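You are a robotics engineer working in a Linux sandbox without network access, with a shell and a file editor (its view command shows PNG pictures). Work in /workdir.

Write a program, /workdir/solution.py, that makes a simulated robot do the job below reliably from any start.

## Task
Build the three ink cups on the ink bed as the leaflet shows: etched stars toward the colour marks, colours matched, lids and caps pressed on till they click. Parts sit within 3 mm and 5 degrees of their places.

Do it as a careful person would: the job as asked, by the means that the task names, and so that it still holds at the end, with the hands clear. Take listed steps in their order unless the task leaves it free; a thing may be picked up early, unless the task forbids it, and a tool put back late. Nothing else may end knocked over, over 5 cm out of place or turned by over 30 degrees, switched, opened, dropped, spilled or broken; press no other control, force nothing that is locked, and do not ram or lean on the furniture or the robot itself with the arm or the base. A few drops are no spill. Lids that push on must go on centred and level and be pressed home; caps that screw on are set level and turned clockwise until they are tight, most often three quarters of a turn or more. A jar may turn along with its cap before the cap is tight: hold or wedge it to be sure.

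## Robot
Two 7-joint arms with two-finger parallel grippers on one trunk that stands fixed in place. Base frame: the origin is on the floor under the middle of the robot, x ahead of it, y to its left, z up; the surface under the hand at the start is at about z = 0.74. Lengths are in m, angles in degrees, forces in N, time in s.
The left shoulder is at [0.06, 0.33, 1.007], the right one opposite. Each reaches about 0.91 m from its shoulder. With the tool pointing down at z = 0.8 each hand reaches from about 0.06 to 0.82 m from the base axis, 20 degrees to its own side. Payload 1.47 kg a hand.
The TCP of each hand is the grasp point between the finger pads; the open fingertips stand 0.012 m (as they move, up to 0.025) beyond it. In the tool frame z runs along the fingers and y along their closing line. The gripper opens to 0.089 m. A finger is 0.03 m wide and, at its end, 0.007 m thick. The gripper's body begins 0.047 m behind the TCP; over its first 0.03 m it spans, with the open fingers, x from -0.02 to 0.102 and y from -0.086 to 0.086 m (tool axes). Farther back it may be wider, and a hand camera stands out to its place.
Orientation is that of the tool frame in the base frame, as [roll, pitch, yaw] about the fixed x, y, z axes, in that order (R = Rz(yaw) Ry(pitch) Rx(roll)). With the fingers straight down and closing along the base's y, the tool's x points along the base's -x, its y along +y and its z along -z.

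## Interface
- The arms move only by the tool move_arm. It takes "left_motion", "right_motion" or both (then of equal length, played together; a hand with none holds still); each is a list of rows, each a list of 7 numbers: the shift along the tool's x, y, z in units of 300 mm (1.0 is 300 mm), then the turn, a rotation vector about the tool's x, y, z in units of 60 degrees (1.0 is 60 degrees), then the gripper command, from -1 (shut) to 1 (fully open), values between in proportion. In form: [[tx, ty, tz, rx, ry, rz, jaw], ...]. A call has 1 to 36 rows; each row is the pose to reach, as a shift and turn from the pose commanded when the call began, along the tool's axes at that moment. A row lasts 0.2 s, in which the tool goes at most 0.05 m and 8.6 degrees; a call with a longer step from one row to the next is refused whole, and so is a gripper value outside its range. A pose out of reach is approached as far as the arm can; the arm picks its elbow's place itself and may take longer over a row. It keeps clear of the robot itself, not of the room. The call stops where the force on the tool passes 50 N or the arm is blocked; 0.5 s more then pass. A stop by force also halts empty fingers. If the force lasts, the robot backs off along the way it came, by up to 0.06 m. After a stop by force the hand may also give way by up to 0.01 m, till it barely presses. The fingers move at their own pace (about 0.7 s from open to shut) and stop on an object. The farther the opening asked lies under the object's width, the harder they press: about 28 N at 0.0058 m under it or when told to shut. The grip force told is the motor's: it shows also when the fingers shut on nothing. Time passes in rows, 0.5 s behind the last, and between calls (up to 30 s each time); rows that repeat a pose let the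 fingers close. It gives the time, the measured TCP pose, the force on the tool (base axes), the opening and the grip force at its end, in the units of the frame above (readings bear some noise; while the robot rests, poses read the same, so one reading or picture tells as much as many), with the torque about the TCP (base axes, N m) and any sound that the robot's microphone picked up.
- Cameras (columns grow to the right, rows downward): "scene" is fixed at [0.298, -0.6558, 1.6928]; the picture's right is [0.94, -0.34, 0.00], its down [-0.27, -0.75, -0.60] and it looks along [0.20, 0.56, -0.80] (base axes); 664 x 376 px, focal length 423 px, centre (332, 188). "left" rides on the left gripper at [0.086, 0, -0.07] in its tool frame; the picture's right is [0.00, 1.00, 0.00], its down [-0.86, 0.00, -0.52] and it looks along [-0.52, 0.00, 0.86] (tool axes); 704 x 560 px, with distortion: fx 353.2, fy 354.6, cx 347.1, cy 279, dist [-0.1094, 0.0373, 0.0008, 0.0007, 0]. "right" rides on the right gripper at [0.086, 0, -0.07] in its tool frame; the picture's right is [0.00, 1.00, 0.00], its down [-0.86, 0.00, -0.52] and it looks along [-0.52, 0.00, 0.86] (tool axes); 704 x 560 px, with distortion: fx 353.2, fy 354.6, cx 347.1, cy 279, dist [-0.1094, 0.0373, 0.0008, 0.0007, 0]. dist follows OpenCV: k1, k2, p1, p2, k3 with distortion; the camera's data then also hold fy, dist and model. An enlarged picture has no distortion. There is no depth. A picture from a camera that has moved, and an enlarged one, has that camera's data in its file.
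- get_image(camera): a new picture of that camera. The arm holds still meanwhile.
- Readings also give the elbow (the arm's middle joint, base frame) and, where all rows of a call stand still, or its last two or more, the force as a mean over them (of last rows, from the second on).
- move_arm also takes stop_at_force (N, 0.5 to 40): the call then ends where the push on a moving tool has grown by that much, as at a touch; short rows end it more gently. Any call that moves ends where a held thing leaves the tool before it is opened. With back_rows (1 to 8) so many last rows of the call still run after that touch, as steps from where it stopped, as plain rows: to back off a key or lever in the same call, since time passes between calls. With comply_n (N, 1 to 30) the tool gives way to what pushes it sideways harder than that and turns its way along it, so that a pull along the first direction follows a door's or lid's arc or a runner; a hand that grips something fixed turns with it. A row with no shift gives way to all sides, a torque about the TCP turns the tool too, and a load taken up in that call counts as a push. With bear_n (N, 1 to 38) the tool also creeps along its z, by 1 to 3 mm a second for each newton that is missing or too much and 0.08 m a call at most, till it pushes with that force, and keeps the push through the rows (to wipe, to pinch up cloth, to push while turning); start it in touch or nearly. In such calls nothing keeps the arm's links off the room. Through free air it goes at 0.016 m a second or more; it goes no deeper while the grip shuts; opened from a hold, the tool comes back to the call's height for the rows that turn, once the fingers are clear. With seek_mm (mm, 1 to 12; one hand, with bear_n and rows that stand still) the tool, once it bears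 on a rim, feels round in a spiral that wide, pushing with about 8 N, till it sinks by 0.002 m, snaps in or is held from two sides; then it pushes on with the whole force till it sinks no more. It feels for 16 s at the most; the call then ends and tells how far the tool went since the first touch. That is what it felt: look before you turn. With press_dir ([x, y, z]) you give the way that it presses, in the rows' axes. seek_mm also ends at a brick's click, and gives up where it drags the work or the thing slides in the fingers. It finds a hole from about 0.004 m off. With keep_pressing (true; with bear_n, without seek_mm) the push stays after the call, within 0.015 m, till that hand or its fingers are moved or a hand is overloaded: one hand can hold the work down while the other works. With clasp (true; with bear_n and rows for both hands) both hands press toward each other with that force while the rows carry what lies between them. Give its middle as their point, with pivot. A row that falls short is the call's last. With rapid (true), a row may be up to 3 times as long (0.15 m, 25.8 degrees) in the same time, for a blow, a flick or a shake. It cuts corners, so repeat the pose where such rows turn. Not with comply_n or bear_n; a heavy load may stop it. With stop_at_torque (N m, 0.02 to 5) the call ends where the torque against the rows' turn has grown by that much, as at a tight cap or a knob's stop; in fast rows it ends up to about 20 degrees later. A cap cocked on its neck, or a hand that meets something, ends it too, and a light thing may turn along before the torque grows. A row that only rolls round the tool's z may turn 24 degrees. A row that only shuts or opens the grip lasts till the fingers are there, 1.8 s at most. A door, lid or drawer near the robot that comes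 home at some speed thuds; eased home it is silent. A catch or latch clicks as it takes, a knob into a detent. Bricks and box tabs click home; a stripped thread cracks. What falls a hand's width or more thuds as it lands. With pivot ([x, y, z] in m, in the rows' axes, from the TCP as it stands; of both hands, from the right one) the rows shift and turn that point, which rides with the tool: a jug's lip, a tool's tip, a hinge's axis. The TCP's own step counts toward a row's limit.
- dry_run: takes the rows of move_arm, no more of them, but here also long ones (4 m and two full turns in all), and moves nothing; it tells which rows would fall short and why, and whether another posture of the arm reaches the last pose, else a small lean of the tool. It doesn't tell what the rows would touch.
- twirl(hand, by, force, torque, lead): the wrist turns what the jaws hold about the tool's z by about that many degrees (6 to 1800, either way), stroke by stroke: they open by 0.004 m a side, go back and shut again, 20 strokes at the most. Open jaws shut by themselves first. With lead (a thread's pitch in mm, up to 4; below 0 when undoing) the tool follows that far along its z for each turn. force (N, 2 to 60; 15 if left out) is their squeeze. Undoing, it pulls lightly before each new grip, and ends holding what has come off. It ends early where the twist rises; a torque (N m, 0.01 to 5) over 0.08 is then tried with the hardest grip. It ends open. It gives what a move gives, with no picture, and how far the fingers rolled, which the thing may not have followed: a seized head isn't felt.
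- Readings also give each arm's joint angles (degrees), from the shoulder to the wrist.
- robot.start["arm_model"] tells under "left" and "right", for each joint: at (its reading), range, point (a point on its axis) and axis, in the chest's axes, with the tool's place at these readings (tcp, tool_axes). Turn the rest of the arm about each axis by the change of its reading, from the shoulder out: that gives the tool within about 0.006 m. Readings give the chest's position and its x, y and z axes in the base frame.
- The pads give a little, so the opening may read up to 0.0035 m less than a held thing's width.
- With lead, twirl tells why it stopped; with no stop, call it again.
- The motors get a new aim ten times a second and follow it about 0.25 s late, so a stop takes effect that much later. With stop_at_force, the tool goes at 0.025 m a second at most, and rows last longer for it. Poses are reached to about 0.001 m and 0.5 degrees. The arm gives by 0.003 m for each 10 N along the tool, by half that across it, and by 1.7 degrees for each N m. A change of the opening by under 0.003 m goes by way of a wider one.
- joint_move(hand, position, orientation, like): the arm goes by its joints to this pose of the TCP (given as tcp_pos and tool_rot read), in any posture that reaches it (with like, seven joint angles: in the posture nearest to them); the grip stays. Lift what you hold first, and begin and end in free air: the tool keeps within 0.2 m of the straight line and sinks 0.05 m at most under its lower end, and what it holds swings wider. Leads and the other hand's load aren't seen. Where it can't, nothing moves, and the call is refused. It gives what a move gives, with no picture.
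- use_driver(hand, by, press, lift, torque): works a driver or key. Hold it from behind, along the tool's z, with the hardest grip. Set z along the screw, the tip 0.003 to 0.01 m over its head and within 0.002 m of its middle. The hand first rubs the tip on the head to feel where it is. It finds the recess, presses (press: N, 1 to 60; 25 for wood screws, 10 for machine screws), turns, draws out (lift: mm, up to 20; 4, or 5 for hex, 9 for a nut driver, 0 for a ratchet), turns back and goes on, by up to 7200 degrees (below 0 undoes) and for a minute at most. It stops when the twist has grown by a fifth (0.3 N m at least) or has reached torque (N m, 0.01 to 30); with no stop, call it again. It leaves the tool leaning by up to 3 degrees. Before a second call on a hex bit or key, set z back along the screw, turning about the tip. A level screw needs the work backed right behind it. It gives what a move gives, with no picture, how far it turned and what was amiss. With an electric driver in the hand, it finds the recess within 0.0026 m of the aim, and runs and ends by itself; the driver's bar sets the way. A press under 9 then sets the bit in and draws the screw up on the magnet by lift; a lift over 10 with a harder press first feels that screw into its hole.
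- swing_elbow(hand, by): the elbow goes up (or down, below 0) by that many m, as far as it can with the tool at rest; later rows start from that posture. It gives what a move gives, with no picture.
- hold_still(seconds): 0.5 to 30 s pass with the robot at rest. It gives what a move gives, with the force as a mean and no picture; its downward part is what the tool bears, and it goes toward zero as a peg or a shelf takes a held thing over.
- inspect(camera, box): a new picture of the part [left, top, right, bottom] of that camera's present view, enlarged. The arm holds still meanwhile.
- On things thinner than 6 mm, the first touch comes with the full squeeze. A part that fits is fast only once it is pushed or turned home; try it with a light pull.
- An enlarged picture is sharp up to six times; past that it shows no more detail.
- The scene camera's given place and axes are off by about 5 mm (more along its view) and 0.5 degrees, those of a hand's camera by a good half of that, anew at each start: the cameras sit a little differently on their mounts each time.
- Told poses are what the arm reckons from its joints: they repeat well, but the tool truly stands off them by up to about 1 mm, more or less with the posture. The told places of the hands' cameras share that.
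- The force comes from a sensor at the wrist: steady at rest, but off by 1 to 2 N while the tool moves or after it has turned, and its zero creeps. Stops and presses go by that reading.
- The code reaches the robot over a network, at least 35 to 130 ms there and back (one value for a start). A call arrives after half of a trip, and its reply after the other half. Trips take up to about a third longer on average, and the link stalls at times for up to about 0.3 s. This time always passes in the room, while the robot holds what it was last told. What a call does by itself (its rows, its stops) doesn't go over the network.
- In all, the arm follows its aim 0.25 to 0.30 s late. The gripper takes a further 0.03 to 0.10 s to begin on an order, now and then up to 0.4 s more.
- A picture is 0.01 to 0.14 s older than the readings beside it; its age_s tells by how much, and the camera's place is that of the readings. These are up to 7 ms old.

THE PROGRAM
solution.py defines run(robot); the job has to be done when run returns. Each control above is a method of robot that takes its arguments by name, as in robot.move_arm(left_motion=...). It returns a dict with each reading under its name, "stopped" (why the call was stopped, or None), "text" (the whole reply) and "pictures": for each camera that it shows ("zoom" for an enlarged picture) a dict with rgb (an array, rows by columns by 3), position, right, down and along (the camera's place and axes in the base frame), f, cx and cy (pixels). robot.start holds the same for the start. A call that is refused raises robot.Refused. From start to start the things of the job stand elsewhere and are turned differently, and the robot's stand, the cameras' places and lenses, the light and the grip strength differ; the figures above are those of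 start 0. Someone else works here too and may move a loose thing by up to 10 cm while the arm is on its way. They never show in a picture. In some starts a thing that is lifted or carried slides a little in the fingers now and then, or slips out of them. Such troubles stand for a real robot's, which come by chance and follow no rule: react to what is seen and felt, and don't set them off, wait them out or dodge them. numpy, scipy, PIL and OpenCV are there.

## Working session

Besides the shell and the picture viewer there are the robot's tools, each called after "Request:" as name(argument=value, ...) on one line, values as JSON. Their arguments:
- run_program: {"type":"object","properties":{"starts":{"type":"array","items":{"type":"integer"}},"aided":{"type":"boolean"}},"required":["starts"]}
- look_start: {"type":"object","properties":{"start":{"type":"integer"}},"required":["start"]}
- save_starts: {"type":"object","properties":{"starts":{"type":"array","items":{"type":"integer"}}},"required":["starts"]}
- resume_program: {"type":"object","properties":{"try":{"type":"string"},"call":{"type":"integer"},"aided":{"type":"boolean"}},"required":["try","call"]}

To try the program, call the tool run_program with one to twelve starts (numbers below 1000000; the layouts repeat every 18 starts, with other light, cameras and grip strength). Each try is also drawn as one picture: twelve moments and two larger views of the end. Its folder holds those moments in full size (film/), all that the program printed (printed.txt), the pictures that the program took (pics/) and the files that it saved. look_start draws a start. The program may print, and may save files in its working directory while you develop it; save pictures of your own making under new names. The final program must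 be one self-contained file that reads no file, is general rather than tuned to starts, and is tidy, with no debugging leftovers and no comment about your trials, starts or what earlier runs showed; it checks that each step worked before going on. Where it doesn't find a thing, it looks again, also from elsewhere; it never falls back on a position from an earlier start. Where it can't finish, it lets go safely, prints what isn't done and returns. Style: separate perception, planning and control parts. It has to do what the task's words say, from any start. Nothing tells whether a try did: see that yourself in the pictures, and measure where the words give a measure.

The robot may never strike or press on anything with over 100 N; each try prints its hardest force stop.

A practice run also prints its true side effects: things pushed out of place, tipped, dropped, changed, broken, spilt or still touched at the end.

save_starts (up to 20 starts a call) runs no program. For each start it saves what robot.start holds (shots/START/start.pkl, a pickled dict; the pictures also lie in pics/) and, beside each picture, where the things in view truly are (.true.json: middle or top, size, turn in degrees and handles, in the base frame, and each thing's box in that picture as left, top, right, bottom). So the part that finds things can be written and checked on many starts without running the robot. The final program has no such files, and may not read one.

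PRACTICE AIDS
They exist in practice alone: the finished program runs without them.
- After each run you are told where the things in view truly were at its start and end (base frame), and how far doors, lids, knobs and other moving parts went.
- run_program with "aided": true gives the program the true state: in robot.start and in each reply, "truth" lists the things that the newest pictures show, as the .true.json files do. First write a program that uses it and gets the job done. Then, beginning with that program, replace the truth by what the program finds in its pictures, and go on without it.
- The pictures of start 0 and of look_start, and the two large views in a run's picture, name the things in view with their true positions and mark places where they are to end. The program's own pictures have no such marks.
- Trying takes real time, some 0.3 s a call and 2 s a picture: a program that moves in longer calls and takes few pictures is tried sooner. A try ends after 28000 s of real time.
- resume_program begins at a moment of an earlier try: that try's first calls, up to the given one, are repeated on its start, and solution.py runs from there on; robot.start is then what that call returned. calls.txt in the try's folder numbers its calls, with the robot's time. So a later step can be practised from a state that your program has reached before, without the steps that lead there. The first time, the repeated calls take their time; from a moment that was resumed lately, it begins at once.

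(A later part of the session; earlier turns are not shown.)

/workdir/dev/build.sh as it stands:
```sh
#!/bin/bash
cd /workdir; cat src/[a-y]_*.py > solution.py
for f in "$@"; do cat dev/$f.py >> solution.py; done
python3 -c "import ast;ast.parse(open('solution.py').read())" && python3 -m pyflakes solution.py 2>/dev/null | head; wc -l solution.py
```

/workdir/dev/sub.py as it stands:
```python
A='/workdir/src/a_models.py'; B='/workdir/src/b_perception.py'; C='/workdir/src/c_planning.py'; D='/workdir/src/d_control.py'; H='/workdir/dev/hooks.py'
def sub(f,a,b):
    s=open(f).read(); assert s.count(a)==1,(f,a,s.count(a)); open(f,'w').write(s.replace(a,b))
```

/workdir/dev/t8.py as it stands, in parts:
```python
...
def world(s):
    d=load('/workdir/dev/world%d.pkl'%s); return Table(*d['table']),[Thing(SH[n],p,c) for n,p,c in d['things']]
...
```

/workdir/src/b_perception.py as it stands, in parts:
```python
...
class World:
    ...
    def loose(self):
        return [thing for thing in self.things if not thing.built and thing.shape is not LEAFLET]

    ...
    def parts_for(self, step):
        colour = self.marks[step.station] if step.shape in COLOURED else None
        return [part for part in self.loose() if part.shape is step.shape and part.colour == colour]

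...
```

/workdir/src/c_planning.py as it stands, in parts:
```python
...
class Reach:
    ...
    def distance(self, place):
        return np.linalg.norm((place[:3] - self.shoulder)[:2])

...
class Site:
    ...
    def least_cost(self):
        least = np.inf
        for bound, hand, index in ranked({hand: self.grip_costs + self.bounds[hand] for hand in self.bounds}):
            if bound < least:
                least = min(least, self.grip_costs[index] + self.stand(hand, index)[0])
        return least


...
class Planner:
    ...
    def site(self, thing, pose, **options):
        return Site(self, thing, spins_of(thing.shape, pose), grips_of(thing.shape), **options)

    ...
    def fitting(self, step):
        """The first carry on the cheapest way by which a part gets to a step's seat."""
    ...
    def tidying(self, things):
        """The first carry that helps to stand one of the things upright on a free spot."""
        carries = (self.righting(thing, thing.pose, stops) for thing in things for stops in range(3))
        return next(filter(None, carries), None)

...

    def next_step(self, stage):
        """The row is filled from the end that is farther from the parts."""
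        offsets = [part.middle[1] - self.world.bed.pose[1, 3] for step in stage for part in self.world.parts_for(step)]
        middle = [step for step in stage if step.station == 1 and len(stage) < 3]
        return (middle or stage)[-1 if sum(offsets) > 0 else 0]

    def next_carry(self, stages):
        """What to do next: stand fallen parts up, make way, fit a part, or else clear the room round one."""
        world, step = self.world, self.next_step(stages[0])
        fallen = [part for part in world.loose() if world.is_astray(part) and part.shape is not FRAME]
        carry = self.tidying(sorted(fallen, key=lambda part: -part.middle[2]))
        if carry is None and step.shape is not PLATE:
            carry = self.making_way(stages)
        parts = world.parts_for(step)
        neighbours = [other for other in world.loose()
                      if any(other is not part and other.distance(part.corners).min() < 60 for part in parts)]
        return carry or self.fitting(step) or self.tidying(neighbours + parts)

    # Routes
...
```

```bash
cd /workdir; sed -n 360,704p src/b_perception.py
```

```text
                    for k, layer in enumerate(layers))
        best_yaw[score > best] = yaw
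        best = np.maximum(best, score)
    poses = []
    while len(poses) < count and best.max() > 0.15:
        row, column = np.unravel_index(best.argmax(), best.shape)
        place = mosaic.corner + np.array([column, row]) * cell + (cell - mosaic.cell) / 2
        if table is None or table.margin(place) > 15:
            poses.append(upright(*place, z, best_yaw[row, column]))
        cv2.circle(best, (int(column), int(row)), int(min(shape.radius, 30) / cell), 0, -1)
    return poses


def candidates(shape, sights, z, count, table=None, others=()):
    """Upright things of one shape that the pictures show, the clearest first."""
    found = []
    for pose in guesses(shape, sights, z, count, table):
        ways = [pose] if shape.is_round or shape is LEAFLET else [pose, pose @ upright(0, 0, 0, 180)]
        span = 3.0 if shape.is_round else 20.0 if shape is LEAFLET else 8.0
        things = [Thing(shape, way) for way in ways]
        things = [thing for thing in things if locate(thing, sights, others, span)]
        if things:
            thing = max(things, key=lambda option: option.score)
            if looks_right(thing, sights):
                found.append(thing)
    return sorted(found, key=lambda thing: -thing.score)


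def take_stock(wanted, sights, table, known):
    """Finds up to so many things of each wanted shape on the table, beside the known ones."""
    options = []
    for shape, count in wanted.items():
        alike = sum(thing.shape is shape for thing in known)
        options += candidates(shape, sights, table.z, count + alike + 4, table, known)
    found = []
    for option in sorted(options, key=lambda thing: -thing.score):
        apart = not any(thing.covers(option) or option.covers(thing) for thing in known + found)
        missing = sum(thing.shape is option.shape for thing in found) < wanted[option.shape]
        if option.score > CLEAR and apart and missing:
            found.append(option)
    return found


def unexplained(sight, things):
    """A picture without the edges that these things account for."""
    rest = copy(sight)
    rest.field = sight.field.copy()
    for thing in things:
        for trace in traces_of(thing, [sight], things, share=0.01):
            _, pixels, normals, scale = trace.lay(thing.pose)
            along = normals[:, ::-1] * [1, -1] * 3.0 / scale[:, None]
            strokes = np.rint(np.stack([pixels - along, pixels + along], 1)).astype(np.int32)
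            cv2.polylines(rest.field, strokes, False, (0, 0), 4)
    return rest


def blurred(sight):
    soft = copy(sight)
    soft.field = 1.6 * cv2.GaussianBlur(sight.field, (0, 0), 1.8)
    return soft


class Relief:
    """The heights of the table and of the things on it."""
    CELL = 3.0

    def __init__(self, table, things):
        self.corner = table.outline.min(0) - 400
        self.heights = np.full(((np.ptp(table.outline, axis=0) + 800) / self.CELL).astype(int), table.z, np.float32)
        for thing in things:
            low, high = self.cells(thing.corners.min(0)), self.cells(thing.corners.max(0)) + 1
            x, y = (self.corner[k] + self.CELL * np.arange(low[k], high[k]) for k in range(2))
            z = np.arange(table.z, min(thing.corners[:, 2].max(), table.z + 150) + 1, 1.5)
            inside = thing.distance(np.stack(np.meshgrid(x, y, z, indexing='ij'), -1)) < 0.8
            window = np.s_[low[0]:high[0], low[1]:high[1]]
            self.heights[window] = np.maximum(self.heights[window], (inside * z).max(-1))

    def cells(self, points):
        return np.rint((points[..., :2] - self.corner) / self.CELL).astype(int)

    def landings(self, points, shifts):
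        """By how much a thing with these points must be raised, at each level shift, to lie on top."""
        stride = np.array([self.heights.shape[1], 1])
        points = points[np.argsort(points[:, 2])]
        cells, first = np.unique(self.cells(points) @ stride, return_index=True)
        under = self.heights.take(np.rint(shifts[:, :2] / self.CELL).astype(int) @ stride[:, None] + cells, mode='clip')
        return (under - points[first, 2].astype(np.float32)).max(1)


def attitudes(thing, askew):
    """The axes that a fallen thing may have: lying on the table, or askew on something else."""
    shape = thing.shape
    if shape.is_round:
        tilts = range(0, 91 if shape is RING else 181, 12) if askew else REST_TILTS[shape]
        angles = [(yaw, tilt, 0) for tilt in tilts
                  for yaw in np.linspace(0, 360, 1 + int(shape.radius * 1.2 * np.sin(np.radians(tilt))), False)]
    else:
        step = 400 / shape.radius
        yaws = yaw_of(thing.pose) + step * (np.arange(-7, 8) if askew else np.arange(-90 // step, 90 // step + 1))
        length, width = np.ptp(shape.corners, axis=0)[:2]
        tilts = product(*(np.arange(-2, 3) * min(1100 / size, 15) for size in (length, width))) if askew else [(0, 0)]
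        angles = [(yaw, *tilt) for tilt in tilts for yaw in yaws]
    return Rotation.from_euler('ZYX', angles, degrees=True).as_matrix()


class Hunt:
    """The search in some pictures for a thing that may lie any way up."""
    TILE = 60.0

    def __init__(self, thing, sights, table, others):
        self.thing, self.table, self.others, self.whole_sights = thing, table, others, sights
        self.sights = [unexplained(sight, others) for sight in sights]
        self.soft = [blurred(sight) for sight in self.sights]

    @cached_property
    def relief(self):
        return Relief(self.table, self.others)

    def leads(self, place, askew):
        """For each attitude the best place near this one, as a merit and a pose."""
        shape, level = self.thing.shape, grid(self.TILE, Relief.CELL)
        place = np.r_[place[:2], self.table.z]
        sights = [sight for sight in self.soft if sight.shows(place + level[::25]).mean() > 0.3]
        sights = sorted(sights, key=lambda sight: np.linalg.norm(sight.camera[:3, 3] - place))[:3]
        for axes in attitudes(self.thing, askew) if sights else []:
            pose, shifts = pose_of(place) @ shape.resting(axes), level
            if askew:
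                rise = self.relief.landings(carried(pose, shape.surface), level)
                near = cv2.dilate(rise.reshape(int(len(rise) ** 0.5), -1), None).ravel() > 1.5
                shifts = (level + rise[:, None] * UP)[near & (rise < 110)]
            traces = traces_of(Thing(shape, pose), sights, share=0.1) if len(shifts) else []
            if traces:
                merits = sum(trace.overlap(pose, shifts) - 0.15 * len(trace.edges) for trace in traces)
                yield merits.max(), pose_of(shifts[merits.argmax()]) @ pose

    def verdict(self, pose, sights):
        """The thing fitted from this pose, and its merit: how far the edges that show outweigh those that do not."""
        thing = replace(self.thing, pose=pose, lost=False)
        spin = 0.001 if thing.shape.is_round else 12
        for reaches, hiding in (((3.5, 2.5, 1.7, 1.2), []), ((1.2, 1.0, 0.8), self.others)):
            traces = traces_of(thing, sights, hiding, share=0.35)
            if not traces:
                return 0.0, thing
            refine(thing, traces, thing.pose @ pose_of(thing.shape.height / 2 * UP), (6, 6, 6, 12, 12, spin), reaches)
        counts, views = [len(trace.edges) for trace in traces], [replace(thing) for _ in traces]
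        for view, trace in zip(views, traces):
            refine(view, [trace], thing.pose, (0.3, 0.3, 0.3, 0.001, 0.001, 0.001), (0.8, 0.5, 0.4))
        thing.score = np.average([view.score for view in views], weights=counts)
        return self.is_possible(thing) * ((thing.score - CLEAR) * sum(counts) - 0.12 * len(thing.shape.edges)), thing

    def is_possible(self, thing):
        """Whether it has the right colour, rests on something and is none of the known things."""
        points = carried(thing.pose, thing.shape.surface)
        below = min([points[:, 2].min() - self.table.z] + [other.distance(points).min() for other in self.others])
        known = any(other.shape is thing.shape and np.linalg.norm(other.middle - thing.middle) < 8
                    for other in self.others)
        return -4 < below < 4 and not known and looks_right(thing, self.sights) and thing.colour == self.thing.colour

    def verdicts(self, places, askew):
        """Those on the best leads near the places, and on the best of these when turned over."""
        leads = sorted((lead for place in places for lead in self.leads(place, askew)), key=lambda lead: -lead[0])
        tried = []
        for _, pose in leads:
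            if len(tried) < 30 and sum(gap(pose, other) < self.thing.shape.radius + 10 for other in tried) < 8:
                tried.append(pose)
        verdicts = [self.verdict(pose, self.sights) for pose in tried]
        for (_, thing), axis in product(sorted(verdicts, key=lambda verdict: -verdict[0])[:3], np.eye(3)):
            middle = thing.pose @ pose_of(thing.shape.height / 2 * UP)
            verdicts.append(self.verdict(nudge(np.r_[0, 0, 0, 180 * axis], middle) @ thing.pose, self.sights))
        return verdicts

    def best(self, places):
        """The thing as it lies where it is thought to be or near one of the places, or None."""
        verdicts = [self.verdict(self.thing.pose, self.whole_sights)]
        for askew in (False, True):
            verdicts += self.verdicts(places, askew)
            merit, thing = max(verdicts, key=lambda verdict: verdict[0])
            if merit > 0 and thing.score > SURE:
                break
        return thing if merit > 0 else None


def fit_held(thing, sight, span, swing):
    """Fits a thing between the pads, where it can have slid and swung but not moved across."""
    frame = sight.tool @ pose_of((0, 0, 15))
    forward, _, along = frame[:3, :3].T
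    turns = [nudge(np.r_[0, 0, 0, 0, angle, 0], frame)
             for angle in np.linspace(-swing, swing, 2 * int(swing * thing.shape.radius / 90) + 5)]
    shifts = grid(span, min(span / 10, 1.0), forward, along)
    traces = traces_of(thing, [sight])
    if traces:
        slide(thing, traces, shifts[np.abs(shifts @ along) < 16], turns, reluctance=12.0)
        traces = traces_of(thing, [sight])
    if traces:
        freedom = 1.0, 0.4, 0.5, 0.3, 1.5, 0.001 if thing.shape.is_round else 0.5
        refine(thing, traces, frame, freedom, (1, 0.6, 0.4, 0.3, 0.3))
    return bool(traces) and thing.score > CLEAR


def twist_change(source, target):
    """The matrix that takes a twist from one frame's axes into another's."""
    relative = inverse(target) @ source
    turn, lever = relative[:3, :3], np.cross(np.eye(3), relative[:3, 3])
    return np.block([[turn, np.radians(lever @ turn)], [np.zeros((3, 3)), turn]])


@dataclass
class Touch:
    """A point of a hand, in the tool's frame, that touched the top of the bed at a told pose."""
    eye: Eye
    told_tool: np.ndarray
    point: np.ndarray

    @property
    def height(self):
        return self.eye.offset[2] + carried(self.told_tool, self.point + self.eye.shift)[2]


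def calibrate(bed, sights, touches=(), reaches=(3, 2, 1.5, 1, 0.7, 0.5, 0.4, 0.4)):
    """Fits the bed's pose and the errors of cameras and arms to pictures of the bed from many sides, and to touches."""
    eyes = list({sight.eye: None for sight in sights})
    freedom = np.r_[50, 50, 10, 0.01, 0.01, 10, np.tile([1, 1, 1, 0.4, 0.4, 0.4, 0.7, 0.7, 0.7], len(eyes))]
    posture_error = np.diag(np.square([0.25, 0.25, 0.25, 0.05, 0.05, 0.05]))
    touch_weight = 1 / 0.25 ** 2
    start = bed.pose
    state = np.hstack([np.zeros(6)] + [np.r_[eye.shift, twist_of(eye.swivel)[3:], eye.offset] for eye in eyes])
    for reach in reaches:
        weights, pull = np.diag(1 / freedom ** 2), -state / freedom ** 2
        for trace in traces_of(bed, sights):
            seen = Thing(BED, bed.pose)
            if reach > 1:
                slide(seen, [trace], grid(2 * reach, reach / 4))
            frame = pose_of(bed.pose[:3, 3])
            weight, push, _ = trace.evidence(seen.pose, frame, min(reach, 2.0))
            push = push + weight[:, :3] @ (seen.pose - bed.pose)[:3, 3]
            rows, first = np.eye(6, len(freedom)), 6 + 9 * eyes.index(trace.sight.eye)
            rows[:, first:first + 6] = -twist_change(trace.sight.tool, frame)
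            rows[:3, first + 6:first + 9] = -np.eye(3)
            damping = np.linalg.inv(np.eye(6) + weight @ posture_error)
            weights, pull = weights + rows.T @ damping @ weight @ rows, pull + rows.T @ damping @ push
        for touch in touches:
            row, first = -np.eye(len(freedom))[2], 6 + 9 * eyes.index(touch.eye)
            row[first:first + 3], row[first + 8] = touch.told_tool[2, :3], 1
            weights = weights + touch_weight * np.outer(row, row)
            pull = pull + touch_weight * row * (bed.pose[2, 3] - touch.height)
        state = state + np.linalg.solve(weights, pull)
        bed.pose = nudge(state[:6], pose_of(start[:3, 3])) @ start
        for eye, (shift, turn, offset) in zip(eyes, state[6:].reshape(-1, 3, 3)):
            eye.shift, eye.swivel, eye.offset = shift, pose_of(axes=turned(turn)), offset


def find_bed(sights):
    """The bed, tried at table heights ever farther from the usual one."""
    for z in TABLE_HEIGHT + BED_HEIGHT + np.array([0, 8, -8, 16, -16, 24, -24, 32, -32]):
        for bed in candidates(BED, sights, z, 3)[:1]:
            if bed.score > CLEAR:
                return replace(bed, built=True)
    return None


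class World:
    """What is known of the table and of the things on it."""

    def __init__(self, bed, sights):
        self.bed, self.table = bed, find_table(sights, bed.pose[2, 3] - BED_HEIGHT)
        self.marks = mark_colours(bed, sights)
        self.things = [bed]
        self.seated = {(BED, None): bed}        # by shape and station
        self.stayed = set()                     # things that seemed to be gone and were not
        self.restock(sights)

    def seat_of(self, step):
        return self.seated[step.base_key].pose @ upright(*step.place)

    def add_to_work(self, part, step):
        part.pose, part.built, part.lost = self.seat_of(step), True, False
        self.seated[step.key] = part

    def loose(self):
        return [thing for thing in self.things if not thing.built and thing.shape is not LEAFLET]

    def lost(self):
        return [thing for thing in self.things if thing.lost]

    def parts_for(self, step):
        colour = self.marks[step.station] if step.shape in COLOURED else None
        return [part for part in self.loose() if part.shape is step.shape and part.colour == colour]

    def wanting(self):
        """How many things of each shape were never seen."""
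        counts = {shape: count - sum(thing.shape is shape for thing in self.things) for shape, count in STOCK.items()}
        return {shape: count for shape, count in counts.items() if count > 0}

    def restock(self, sights):
        """Searches pictures for upright things that were never seen."""
        self.things += take_stock(self.wanting(), sights, self.table, self.things)

    def others(self, thing):
        return [other for other in self.things if other is not thing and not other.lost]

    def sighting(self, thing, sights, span=4.0, swing=3.0, load=(), share=0.24):
        """A thing as the pictures show it near its place, with a low score if they do not; None out of view."""
        seen, rise = replace(thing), 0.3 if thing.built else 1.0
        return seen if locate(seen, sights, self.others(thing) + list(load), span, swing, share, rise) else None

    def seat_shown(self, step, sight, part):
        """A step's seat in one picture: as all that is built shows it, and then as its base does close by."""
        seat, base, hiding = Thing(step.shape, self.seat_of(step)), self.seated[step.base_key], self.others(part) + [part]
        traces = {thing: Trace(sight, thing, hiding).rebase(inverse(seat.pose) @ thing.pose)
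                  for thing in self.seated.values()}
        whole, near = [trace for trace in traces.values() if len(trace.edges)], traces[base]
        if whole:
            slide(seat, whole, grid(3, 0.5))
            refine(seat, whole, seat.pose, (2, 2, 0.001, 0.001, 0.001, 0.3), (1.0, 0.6, 0.4))
        close = np.linalg.norm(near.edges[:, :2], axis=1) < step.shape.radius + 25
        if close.sum() > 15:
            near.edges = near.edges[close]
            slide(seat, [near], grid(1.5, 0.5), reluctance=5.0)
            refine(seat, [near], seat.pose, (1, 1, 0.001, 0.001, 0.001, 0.001 if step.shape.is_round else 0.3),
                   (0.6, 0.4, 0.4))
        return seat.pose

    def review(self, sights):
        """Notes which loose parts in view are gone from their places."""
        for thing in self.loose():
            if not thing.lost and thing not in self.stayed:
                seen = self.sighting(thing, sights, share=0.62)
                thing.lost = seen is not None and seen.score < CLEAR

    def find(self, thing, sights, places):
        """Searches pictures for a lost part near some places; it may lie any way up, and on other things."""
        found = Hunt(thing, sights, self.table, self.others(thing)).best(places)
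        if found is None:
            return
        if found.shape is RING and slant_of(found.pose) > 90:       # it is the same either way up
            found.pose = found.pose @ pose_of(RING.height * UP, turned((180, 0, 0)))
        rest = replace(found, pose=found.at_rest(self.table.z))
        found = rest if np.linalg.norm(rest.corners - found.corners, axis=1).max() < 3.5 else found
        if np.linalg.norm(found.middle - thing.middle) < 3:
            self.stayed.add(thing)
        thing.pose, thing.lost = found.pose, False

    def is_astray(self, thing):
        """Whether a loose part does not stand upright on the table."""
        return thing.pose[2, 3] > self.table.z + 3 or slant_of(thing.pose) > 3
```

```bash
cd /workdir/dev; cat > /tmp/e.py <<'EOF'
from sub import *
sub(C, '''        parts = world.parts_for(step)
        neighbours = [other for other in world.loose()
                      if any(other is not part and other.distance(part.corners).min() < 60 for part in parts)]
        return carry or self.fitting(step) or self.tidying(neighbours + parts)
''', '''        return carry or self.fitting(step) or self.tidying(self.huddle(world.parts_for(step)))
''')
sub(C, '''    def next_step(self, stage):''', '''    def huddle(self, parts):
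        """The loose things close to those of the parts that no hand can take as it must, and then these parts."""
        parts = [part for part in parts if self.site(part, part.pose, taking=True).least_cost() == np.inf]
        return [other for other in self.world.loose()
                if any(other is not part and other.distance(part.corners).min() < 60 for part in parts)] + parts

    def next_step(self, stage):''')
EOF
PYTHONPATH=. python3 /tmp/e.py; ./build.sh hooks; cat t29.py
```

```text
2275 solution.py
from lib import *
import t8
from multiprocessing import Pool
np.set_printoptions(suppress=True,precision=0,linewidth=200)
def make(s):
    table,things=t8.world(s); w=World.__new__(World); w.table=Table(table.z,table.outline)
    w.things=[Thing(SH[t.shape.name],t.pose,t.colour) for t in things]; w.bed=w.things[0]; w.bed.built=True
    w.marks=['red','blue','yellow']; w.seated={(BED,None):w.bed}; w.stayed=set()
    return w,Planner({'left':Reach(np.array([60,330,1007.])),'right':Reach(np.array([60,-330,1007.]))},w)
def do(w,pl,c):
    r=pl.reaches[c.hand]; a=r.stance(c.pick); b=r.stance(c.put); w.things.remove(c.thing); load=replace(c.thing,pose=inverse(c.grip.hold))
    t0=time.time(); goal=pl.lookout(c.hand,b,c.grip.width,load) if c.step else pl.first_clear(c.hand,b,c.grip.width,load)
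    route=pl.route(c.hand,a,goal,c.grip.width,load); dt=time.time()-t0
    txt='%s%s%d'%(c.thing.shape.name[:2],c.hand[0].upper(),round(a[4]))+('' if c.step else '>%d'%round(b[4]))+('(%.0f)'%c.cost if c.cost>15 else '')
    if route is None: txt+='NOROUTE'
    else:
        z=np.array([q[2] for q in route])-a[2]; txt+='/%d:%d'%(len(route),np.median(z))+('[r%.0fs]'%dt if dt>2 else '')
    t=c.goal; w.things.append(t)
    if c.step: w.add_to_work(t,c.step)
    else: t.pose=t.at_rest(w.table.z)
    return txt,t
def sim(s):
    w,pl=make(s); out=[]
    while stages_left(w.seated) and len(out)<40:
        t0=time.time(); c=pl.next_carry(stages_left(w.seated)); dt=time.time()-t0
        if c is None: out.append('FAIL'); break
        out.append(do(w,pl,c)[0]+('[%.0fs]'%dt if dt>4 else ''))
    return '%d (%d) '%(s,len(out))+' '.join(out)
if __name__=='__main__':
    for s in Pool(2).imap(sim,map(int,sys.argv[1:])): print(s,flush=True)
```

Request:
run_program(starts=[0,1,2,3,4,5], aided=true)

```text
start 0: the program ran to its end; ended at 780 s after 369 calls; force stops 0; side effects: none; picture: runs/025_start0/film.png
truly, at the start (base frame, m): etched plate middle [0.513, 0.462, 0.745], turned 113.0 degrees; etched plate middle [0.483, 0.337, 0.745], turned 61.0 degrees; etched plate middle [0.438, 0.101, 0.745], turned -124.0 degrees; cup frame middle [0.797, -0.166, 0.75], turned 90.0 degrees; doctor ring middle [0.83, 0.184, 0.746], turned -160.0 degrees; doctor ring middle [0.918, 0.402, 0.746], turned 39.0 degrees; doctor ring middle [0.774, 0.279, 0.746], turned 115.0 degrees; cup barrel middle [0.766, 0.07, 0.761], turned -151.0 degrees; cup barrel middle [0.559, 0.205, 0.761], turned 109.0 degrees; cup barrel middle [0.629, 0.288, 0.761],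 turned 113.0 degrees; magnet core middle [0.429, -0.125, 0.767], turned 79.0 degrees; magnet core middle [0.554, 0.058, 0.767], turned -145.0 degrees; magnet core middle [0.368, -0.271, 0.767], turned -131.0 degrees; cup lid middle [0.491, -0.249, 0.755], turned -110.0 degrees; cup lid middle [0.703, -0.474, 0.755], turned -33.0 degrees; cup lid middle [0.595, -0.387, 0.755], turned 125.0 degrees
truly, at the end (base frame, m): etched plate middle [0.65, 0.088, 0.761], turned -90.0 degrees; etched plate middle [0.65, 0.0, 0.761], turned -90.0 degrees; etched plate middle [0.65, -0.088, 0.761], turned -90.0 degrees; cup frame middle [0.672, 0.0, 0.777], turned -90.0 degrees; doctor ring middle [0.669, 0.001, 0.772], turned -158.0 degrees; doctor ring middle [0.669, 0.088, 0.772], turned 10.0 degrees; doctor ring middle [0.668, -0.088, 0.772], turned 102.0 degrees; cup barrel middle [0.669, 0.089, 0.793], turned -154.0 degrees; cup barrel middle [0.668, 0.001, 0.793], turned 101.0 degrees; cup barrel middle [0.668, -0.088, 0.793], turned 79.0 degrees; magnet core middle [0.669, 0.001, 0.801], turned 100.0 degrees; cup lid middle [0.669, 0.089, 0.824], turned -90.0 degrees; cup lid middle [0.668, 0.001, 0.824], turned 7.0 degrees; cup lid middle [0.668, -0.088, 0.824], turned 154.0 degrees; filler cap middle [0.668, 0.001, 0.841], turned -102.0 degrees; filler cap middle [0.669, 0.089, 0.841], turned 36.0 degrees
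[110 c56] Trying again: the fingers met something over the plate.
[780 c369] All three ink cups are built.

start 1: the program ran to its end; ended at 977 s after 429 calls; force stops 0; side effects: none; picture: runs/025_start1/film.png
truly, at the start (base frame, m): etched plate middle [0.417, 0.169, 0.745], turned -126.0 degrees; etched plate middle [0.832, 0.488, 0.745], turned -20.0 degrees; etched plate middle [0.553, 0.031, 0.745], turned -75.0 degrees; cup frame middle [0.833, -0.077, 0.75], turned 72.0 degrees; doctor ring middle [0.689, 0.488, 0.746], turned -35.0 degrees; doctor ring middle [0.741, 0.231, 0.746], turned -78.0 degrees; doctor ring middle [0.54, 0.429, 0.746], turned 174.0 degrees; cup barrel middle [0.833, 0.285, 0.761], turned -124.0 degrees; cup barrel middle [0.744, 0.308, 0.761], turned 20.0 degrees; cup barrel middle [0.853, 0.175, 0.761], turned 9.0 degrees; magnet core middle [0.687, -0.415, 0.767], turned 80.0 degrees; magnet core middle [0.561, -0.065, 0.767], turned -28.0 degrees; magnet core middle [0.471, -0.179, 0.767], turned -64.0 degrees; cup lid middle [0.525, -0.265, 0.755], turned -165.0 degrees; cup lid middle [0.677, -0.289, 0.755], turned 141.0 degrees; cup lid middle [0.689, -0.507, 0.755], turned -105.0 degrees
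truly, at the end (base frame, m): etched plate middle [0.7, 0.0, 0.761], turned -90.0 degrees; etched plate middle [0.7, 0.089, 0.761], turned -90.0 degrees; etched plate middle [0.7, -0.088, 0.761], turned -90.0 degrees; cup frame middle [0.723, -0.001, 0.777], turned -90.0 degrees; doctor ring middle [0.719, 0.087, 0.772], turned -50.0 degrees; doctor ring middle [0.72, -0.088, 0.772], turned -38.0 degrees; doctor ring middle [0.721, -0.001, 0.772], turned 156.0 degrees; cup barrel middle [0.719, 0.087, 0.793], turned -127.0 degrees; cup barrel middle [0.721, -0.002, 0.793], turned 0.0 degrees; cup barrel middle [0.721, -0.088, 0.793], turned -3.0 degrees; magnet core middle [0.719, 0.087, 0.801], turned 0.0 degrees; magnet core middle [0.721, -0.002, 0.801], turned -56.0 degrees; cup lid middle [0.719, 0.087, 0.824], turned -136.0 degrees; cup lid middle [0.721, -0.002, 0.824], turned 164.0 degrees; cup lid middle [0.721, -0.088, 0.824], turned -67.0 degrees; filler cap middle [0.721, -0.088, 0.841], turned -51.0 degrees
[152 c75] Trying again: the plate slipped out of the fingers.
[173 c86] Trying again: the fingers met something over the plate.
[333 c156] Trying again: the frame slipped out of the fingers.
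[532 c247] Trying again: the blue barrel does not look seated.
[563 c259] Trying again: the red barrel slipped out of the fingers.
[612 c281] Trying again: the red barrel does not look seated.
[711 c330] Trying again: the core does not look seated.
[977 c429] All three ink cups are built.

start 2: the program ran to its end; ended at 939 s after 432 calls; force stops 0; side effects: none; picture: runs/025_start2/film.png
truly, at the start (base frame, m): etched plate middle [0.424, 0.366, 0.745], turned -173.0 degrees; etched plate middle [0.643, 0.206, 0.745], turned -154.0 degrees; etched plate middle [0.519, 0.083, 0.745], turned -12.0 degrees; cup frame middle [0.801, -0.131, 0.75], turned -92.0 degrees; doctor ring middle [0.744, 0.158, 0.746], turned 28.0 degrees; doctor ring middle [0.89, 0.328, 0.746], turned 42.0 degrees; doctor ring middle [0.534, 0.377, 0.746], turned 101.0 degrees; cup barrel middle [0.872, 0.21, 0.761], turned 57.0 degrees; cup barrel middle [0.62, 0.431, 0.761], turned 122.0 degrees; cup barrel middle [0.703, 0.321, 0.761], turned -73.0 degrees; magnet core middle [0.563, -0.321, 0.767], turned 41.0 degrees; magnet core middle [0.557, -0.131, 0.767], turned -85.0 degrees; magnet core middle [0.651, -0.336, 0.767], turned 92.0 degrees; cup lid middle [0.656, -0.424, 0.755], turned 20.0 degrees; cup lid middle [0.465, -0.101, 0.755], turned 11.0 degrees; cup lid middle [0.511, -0.56, 0.755], turned -148.0 degrees
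truly, at the end (base frame, m): etched plate middle [0.65, -0.012, 0.761], turned -90.0 degrees; etched plate middle [0.65, -0.1, 0.761], turned -90.0 degrees; etched plate middle [0.65, -0.187, 0.761], turned -90.0 degrees; cup frame middle [0.673, -0.1, 0.777], turned -90.0 degrees; doctor ring middle [0.67, -0.1, 0.772], turned 15.0 degrees; doctor ring middle [0.67, -0.013, 0.772], turned 46.0 degrees; doctor ring middle [0.669, -0.189, 0.772], turned 57.0 degrees; cup barrel middle [0.67, -0.013, 0.793], turned 32.0 degrees; cup barrel middle [0.669, -0.101, 0.793], turned 84.0 degrees; cup barrel middle [0.669, -0.19, 0.793], turned -102.0 degrees; magnet core middle [0.67, -0.013, 0.801], turned -82.0 degrees; magnet core middle [0.669, -0.101, 0.801], turned 110.0 degrees; cup lid middle [0.67, -0.013, 0.824], turned 62.0 degrees; cup lid middle [0.669, -0.101, 0.824], turned 4.0 degrees; cup lid middle [0.669, -0.19, 0.824], turned -112.0 degrees; filler cap middle [0.67, -0.013, 0.841], turned -98.0 degrees
[333 c157] Trying again: the ring slipped out of the fingers.
[436 c203] Trying again: the yellow barrel slipped out of the fingers.
[471 c217] Trying again: the yellow barrel slipped out of the fingers.
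[939 c432] All three ink cups are built.

start 3: the program ran to its end; ended at 782 s after 388 calls; force stops 0; side effects: none; picture: runs/025_start3/film.png
truly, at the start (base frame, m): etched plate middle [0.577, 0.529, 0.745], turned 124.0 degrees; etched plate middle [0.481, 0.379, 0.745], turned 67.0 degrees; etched plate middle [0.407, 0.172, 0.745], turned -169.0 degrees; cup frame middle [0.798, 0.103, 0.75], turned -90.0 degrees; doctor ring middle [0.538, 0.197, 0.746], turned 20.0 degrees; doctor ring middle [0.633, 0.385, 0.746], turned 7.0 degrees; doctor ring middle [0.9, 0.456, 0.746], turned 166.0 degrees; cup barrel middle [0.726, 0.575, 0.761], turned 57.0 degrees; cup barrel middle [0.733, 0.378, 0.761], turned -117.0 degrees; cup barrel middle [0.813, 0.315, 0.761], turned -10.0 degrees; magnet core middle [0.632, -0.126, 0.767], turned 119.0 degrees; magnet core middle [0.709, -0.124, 0.767], turned -154.0 degrees; magnet core middle [0.737, -0.295, 0.767], turned 8.0 degrees; cup lid middle [0.526, -0.087, 0.755], turned 12.0 degrees; cup lid middle [0.791, -0.113, 0.755], turned 88.0 degrees; cup lid middle [0.521, -0.179, 0.755], turned -21.0 degrees
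truly, at the end (base frame, m): etched plate middle [0.65, 0.188, 0.761], turned -90.0 degrees; etched plate middle [0.65, 0.101, 0.761], turned -90.0 degrees; etched plate middle [0.65, 0.012, 0.761], turned -90.0 degrees; cup frame middle [0.672, 0.1, 0.777], turned -90.0 degrees; doctor ring middle [0.669, 0.011, 0.772], turned 16.0 degrees; doctor ring middle [0.669, 0.099, 0.772], turned 6.0 degrees; doctor ring middle [0.669, 0.187, 0.772], turned 147.0 degrees; cup barrel middle [0.669, 0.186, 0.793], turned 31.0 degrees; cup barrel middle [0.668, 0.099, 0.793], turned -139.0 degrees; cup barrel middle [0.669, 0.011, 0.793], turned -38.0 degrees; cup lid middle [0.669, 0.186, 0.824], turned 26.0 degrees; cup lid middle [0.668, 0.099, 0.824], turned 98.0 degrees; cup lid middle [0.669, 0.011, 0.824], turned 2.0 degrees; filler cap middle [0.669, 0.011, 0.841], turned 2.0 degrees; filler cap middle [0.669, 0.186, 0.841], turned -152.0 degrees; filler cap middle [0.668, 0.099, 0.841], turned 165.0 degrees
[413 c212] Trying again: the red barrel does not look seated.
[702 c349] Trying again: the cap slipped out of the fingers.
[782 c388] All three ink cups are built.

start 4: the program ran to its end; ended at 836 s after 391 calls; force stops 0; side effects: none; picture: runs/025_start4/film.png
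truly, at the start (base frame, m): etched plate middle [0.604, 0.379, 0.745], turned -84.0 degrees; etched plate middle [0.369, 0.308, 0.745], turned -79.0 degrees; etched plate middle [0.386, 0.15, 0.745], turned -66.0 degrees; cup frame middle [0.785, -0.166, 0.75], turned -86.0 degrees; doctor ring middle [0.594, 0.124, 0.746], turned 6.0 degrees; doctor ring middle [0.608, 0.261, 0.746], turned -150.0 degrees; doctor ring middle [0.842, 0.286, 0.746], turned -180.0 degrees; cup barrel middle [0.522, -0.053, 0.761], turned 174.0 degrees; cup barrel middle [0.829, 0.424, 0.761], turned 156.0 degrees; cup barrel middle [0.861, 0.155, 0.761], turned -149.0 degrees; magnet core middle [0.559, -0.227, 0.767], turned -8.0 degrees; magnet core middle [0.456, -0.342, 0.767], turned -10.0 degrees; magnet core middle [0.429, -0.557, 0.767], turned -112.0 degrees; cup lid middle [0.551, -0.393, 0.755], turned -86.0 degrees; cup lid middle [0.478, -0.138, 0.755], turned -91.0 degrees; cup lid middle [0.727, -0.471, 0.755], turned 166.0 degrees
truly, at the end (base frame, m): etched plate middle [0.65, -0.188, 0.761], turned -90.0 degrees; etched plate middle [0.65, -0.011, 0.761], turned -90.0 degrees; etched plate middle [0.65, -0.1, 0.761], turned -90.0 degrees; cup frame middle [0.673, -0.099, 0.777], turned -90.0 degrees; doctor ring middle [0.669, -0.188, 0.772], turned -23.0 degrees; doctor ring middle [0.669, -0.099, 0.772], turned -169.0 degrees; doctor ring middle [0.669, -0.011, 0.772], turned -173.0 degrees; cup barrel middle [0.668, -0.011, 0.793], turned 179.0 degrees; cup barrel middle [0.668, -0.098, 0.793], turned 111.0 degrees; cup barrel middle [0.668, -0.188, 0.793], turned -176.0 degrees; magnet core middle [0.669, -0.01, 0.801], turned 17.0 degrees; cup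 lid middle [0.668, -0.011, 0.824], turned -47.0 degrees; cup lid middle [0.668, -0.098, 0.824], turned -100.0 degrees; cup lid middle [0.668, -0.188, 0.824], turned -178.0 degrees; filler cap middle [0.668, -0.098, 0.841], turned -49.0 degrees; filler cap middle [0.668, -0.011, 0.841], turned -73.0 degrees
[130 c62] Trying again: the fingers met something over the plate.
[254 c119] Trying again: the plate slipped out of the fingers.
[603 c281] Trying again: the core does not look seated.
[836 c391] All three ink cups are built.

start 5: the program ran to its end; ended at 751 s after 360 calls; force stops 0; side effects: none; picture: runs/025_start5/film.png
truly, at the start (base frame, m): etched plate middle [0.583, 0.344, 0.745], turned -171.0 degrees; etched plate middle [0.577, 0.164, 0.745], turned 113.0 degrees; etched plate middle [0.367, 0.159, 0.745], turned -168.0 degrees; cup frame middle [0.798, -0.1, 0.75], turned -90.0 degrees; doctor ring middle [0.662, 0.294, 0.746], turned -96.0 degrees; doctor ring middle [0.755, 0.353, 0.746], turned 14.0 degrees; doctor ring middle [0.767, 0.173, 0.746], turned 32.0 degrees; cup barrel middle [0.388, 0.291, 0.761], turned 26.0 degrees; cup barrel middle [0.743, 0.272, 0.761], turned 151.0 degrees; cup barrel middle [0.535, 0.011, 0.761], turned -13.0 degrees; magnet core middle [0.605, -0.459, 0.767], turned 80.0 degrees; magnet core middle [0.704, -0.552, 0.767], turned -89.0 degrees; magnet core middle [0.472, -0.181, 0.767], turned 87.0 degrees; cup lid middle [0.796, -0.349, 0.755], turned -150.0 degrees; cup lid middle [0.525, -0.107, 0.755], turned -16.0 degrees; cup lid middle [0.44, -0.397, 0.755], turned 73.0 degrees
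truly, at the end (base frame, m): etched plate middle [0.65, -0.1, 0.761], turned -90.0 degrees; etched plate middle [0.65, -0.188, 0.761], turned -90.0 degrees; etched plate middle [0.65, -0.012, 0.761], turned -90.0 degrees; cup frame middle [0.672, -0.1, 0.777], turned -90.0 degrees; doctor ring middle [0.67, -0.188, 0.772], turned -135.0 degrees; doctor ring middle [0.669, -0.013, 0.772], turned -18.0 degrees; doctor ring middle [0.669, -0.101, 0.772], turned 28.0 degrees; cup barrel middle [0.668, -0.013, 0.793], turned 8.0 degrees; cup barrel middle [0.668, -0.101, 0.793], turned 118.0 degrees; cup barrel middle [0.669, -0.187, 0.793], turned -36.0 degrees; magnet core middle [0.669, -0.013, 0.801], turned 95.0 degrees; cup lid middle [0.668, -0.013, 0.824], turned -126.0 degrees; cup lid middle [0.668, -0.101, 0.824], turned -16.0 degrees; cup lid middle [0.669, -0.187, 0.824], turned 95.0 degrees; filler cap middle [0.668, -0.101, 0.841], turned 180.0 degrees; filler cap middle [0.668, -0.013, 0.841], turned -100.0 degrees
[751 c360] All three ink cups are built.
```

View /workdir/runs/025_start1/film.png

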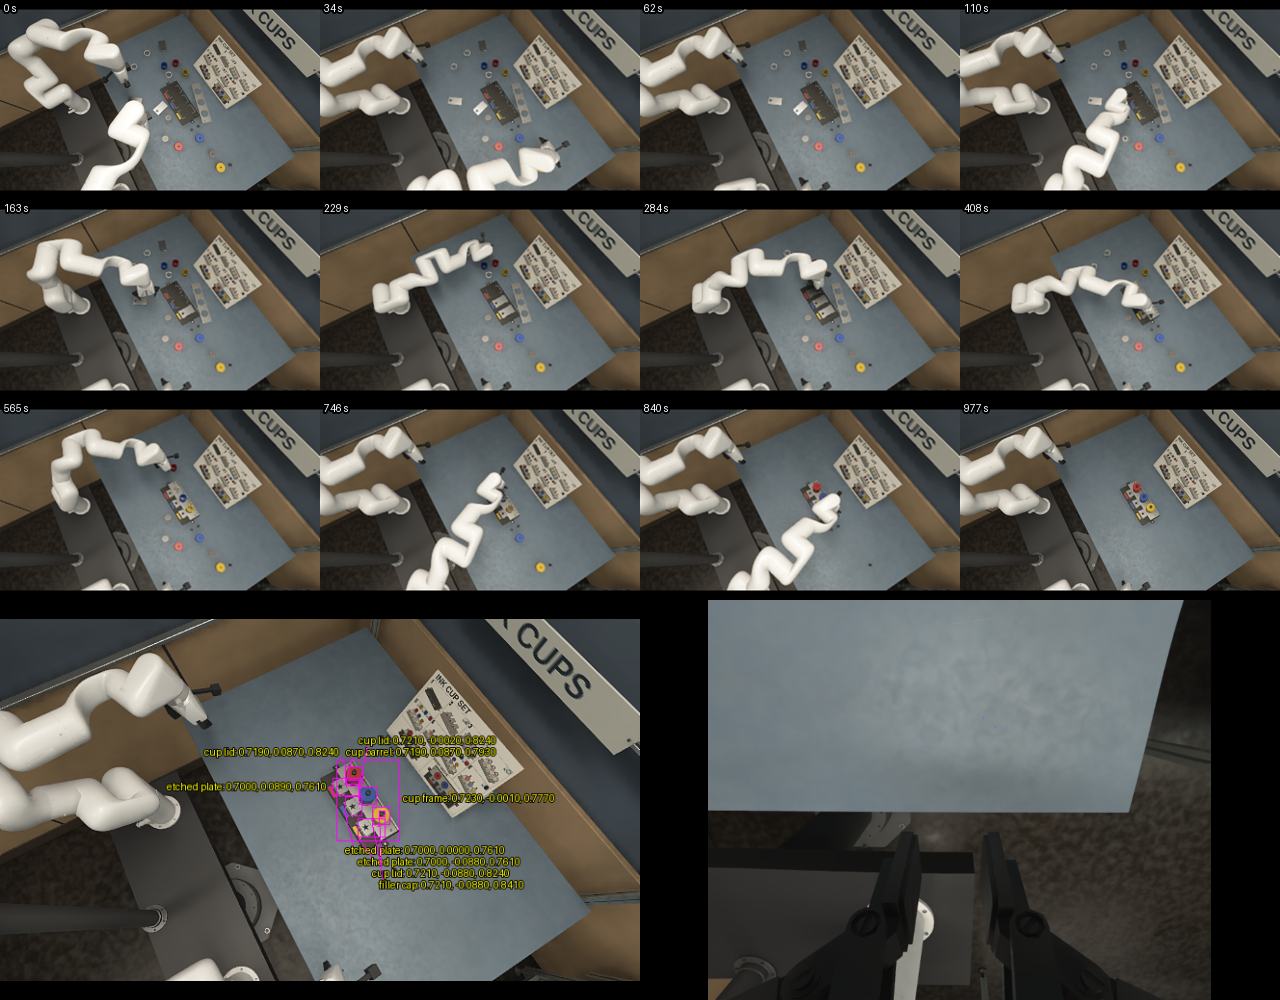

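```bash
cd /workdir; cat dev/lg.sh; for s in 0 1 4; do echo == $s; grep -B9 'met something' runs/025_start$s/log.txt | cut -c1-260; done
```

```text
#!/bin/bash
# lg.sh rundir from to : log lines between call numbers, short
awk -v a=$2 -v b=$3 '{c=substr($3,2)+0; if (c>=a && c<=b) print}' /workdir/runs/$1/log.txt | sed -E 's/^ *([0-9.]+) +[0-9]+s /\1 /; s/ +/ /g; s/q \[[^]]*\] //; s/; the commanded pose is now the measured one//' | cut -c1-${4:-330}
== 0
  93.7  116s c51 right mount [ 0.   1.8  0.9 -0.1 -0.4 -0.2] shift [-1.   0.6  0.7] offset [-0.1 -0.4  0.1]
  93.7  116s c51 PLAN 0.0s
  93.7  116s c51   take plate [438.2 101.3 739.1] right cost 1.2 pick [438.2 101.3 763.2 -34.5   0.   -0. ] put [650.2 -87.5 779.2  -0.   -0.    0. ] the plate of the right cup slant 0 -> 0 w56
 104.1  124s c52     r 4  [650.6 -87.3 864.   22.2   0.    0.1] dev [ 0.4 -0.1 -0.6] w0.0 F [-0.1  0.  -0.1] q [22 39  1 79 -1 62  1] e1203 dt10.4   
 106.7  127s c53     r 10  [437.5 100.7 846.4 -34.4   0.1   0.1] dev [-0.8 -0.6 -1.9] w68.0 F [-0.1  0.1  0.1] q [ 51  27  -3 101   1  52  82] e1244 dt2.6   
 106.7  128s c54     picture 19
 106.7  128s c54   seen plate [438.2 101.3 739.1] 0.86 0.2 [0.2 0.2]
 108.2  130s c55     r 4  [438.1 100.6 781.8 -34.4   0.1   0.1] dev [-0.3 -0.8 -0.9] w68.0 F [-0.2 -0.2  0.1] q [ 51  33  -2 103   2  44  82] e1223 dt1.5   
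 110.5  132s c56     r 7 {'stop_at_force': 4.0} [438.8 101.3 768.  -34.4   0.    0.2] dev [ 0.4 -0.1  4.8] w68.3 F [-0.8 -0.3  1.6] q [ 51  35  -2 103   2  42  82] e1217 dt2.3 STOP  
 110.5  132s c56 PRINT Trying again: the fingers met something over the plate.
== 1
 163.3  189s c82     picture 25
 163.3  192s c82   FIND plate from [501.3 116.6 762.2] at [449.7 149.4 744.4] slant 0 score 0.83 3s [([449, 150, 745], 0), ([832, 488, 745], 0), ([700, -88, 761], 0)]
 163.3  192s c82 PLAN 0.0s
 163.3  192s c82   take plate [449.7 149.4 739.4] left cost 1.6 pick [447.  151.  765.8 -31.4  10.    0. ] put [697.   -1.  781.8  -0.1  10.    0. ] the plate of the middle cup slant 0 -> 0 w56
 169.8  195s c83     l 13  [446.8 151.4 850.7 -31.5  10.   -0.2] dev [-0.1  0.4 -0.1] w67.6 F [ 0.1  0.2 -0.1] q [  9  -3  16 145   5  28 -11] e1302 dt6.5   
 169.8  196s c84     picture 26
 169.8  196s c84   seen plate [449.7 149.4 739.4] 0.88 0.1 [ 0. -0.]
 171.3  197s c85     l 4  [446.3 150.8 784.3 -31.5  10.   -0.2] dev [-0.7 -0.2 -0.3] w67.6 F [ 0.1 -0.4 -0.1] q [ 10   8  15 147  -2  16  -6] e1290 dt1.5   
 173.4  198s c86     l 7 {'stop_at_force': 4.0} [447.2 151.2 769.6 -31.6  10.   -0.3] dev [0.2 0.2 4.5] w67.6 F [-0.4 -0.2  1.1] q [ 10  11  14 147  -4  13  -5] e1285 dt2.1 STOP  
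 173.4  198s c86 PRINT Trying again: the fingers met something over the plate.
== 4
 104.9  131s c55   take plate [386.8 150.5 739. ] left cost 5.5 pick [386.8 150.5 763.1  23.7  -0.    0. ] put [440.  100.7 763.1  30.   -0.    0. ] REST slant 0 -> 0 w56
 119.9  142s c56     r 17  [ 348.7 -429.   996.4    0.     9.9    0.1] dev [-1.5  0.1 -3.6] w0.0 F [ 0.3  0.1 -0.2] q [ -5 -44 -13 150  -7  63 -13] e1254 dt15.0   
 120.9  144s c57     r 2  [ 350.4 -429.5 1000.4    0.    10.4    0.1] dev [ 0.2 -0.4  0.4] w0.0 F [ 0.1 -0.2 -0.4] q [ -5 -44 -13 150  -7  64 -13] e1254 dt1.0   
 123.7  146s c58     SWING l True [386.8 150.5 940.   23.7  -0.    0. ] dev [ 0.3 -0.   0.1 -0.  -0.1  0.1] [  3 -45 -20 150 -13  64  -9] q [ 22 -17   6 139   2  58  51] dt2.8 
 125.9  148s c59     l 5  [386.9 150.7 848.1  23.6  -0.1   0.2] dev [ 0.1  0.2 -0. ] w67.6 F [0.2 0.  0.3] q [ 22  -7   7 146   1  41  51] e1304 dt2.2   
 125.9  150s c60     picture 21
 125.9  150s c60   seen plate [386.8 150.5 739. ] 0.93 0.0 [0.2 0.3]
 127.4  151s c61     l 4  [386.6 151.2 781.8  23.6  -0.1   0.2] dev [-0.4  0.4 -0.3] w67.6 F [ 0.2  0.2 -0.3] q [ 21   3   7 149  -1  28  53] e1297 dt1.5   
 129.5  153s c62     l 7 {'stop_at_force': 4.0} [387.  151.  768.2  23.7   0.    0.2] dev [0.  0.2 5.6] w67.6 F [-0.3 -0.1  1.3] q [ 22   6   7 149  -2  25  54] e1293 dt2.1 STOP  
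 129.5  153s c62 PRINT Trying again: the fingers met something over the plate.
```

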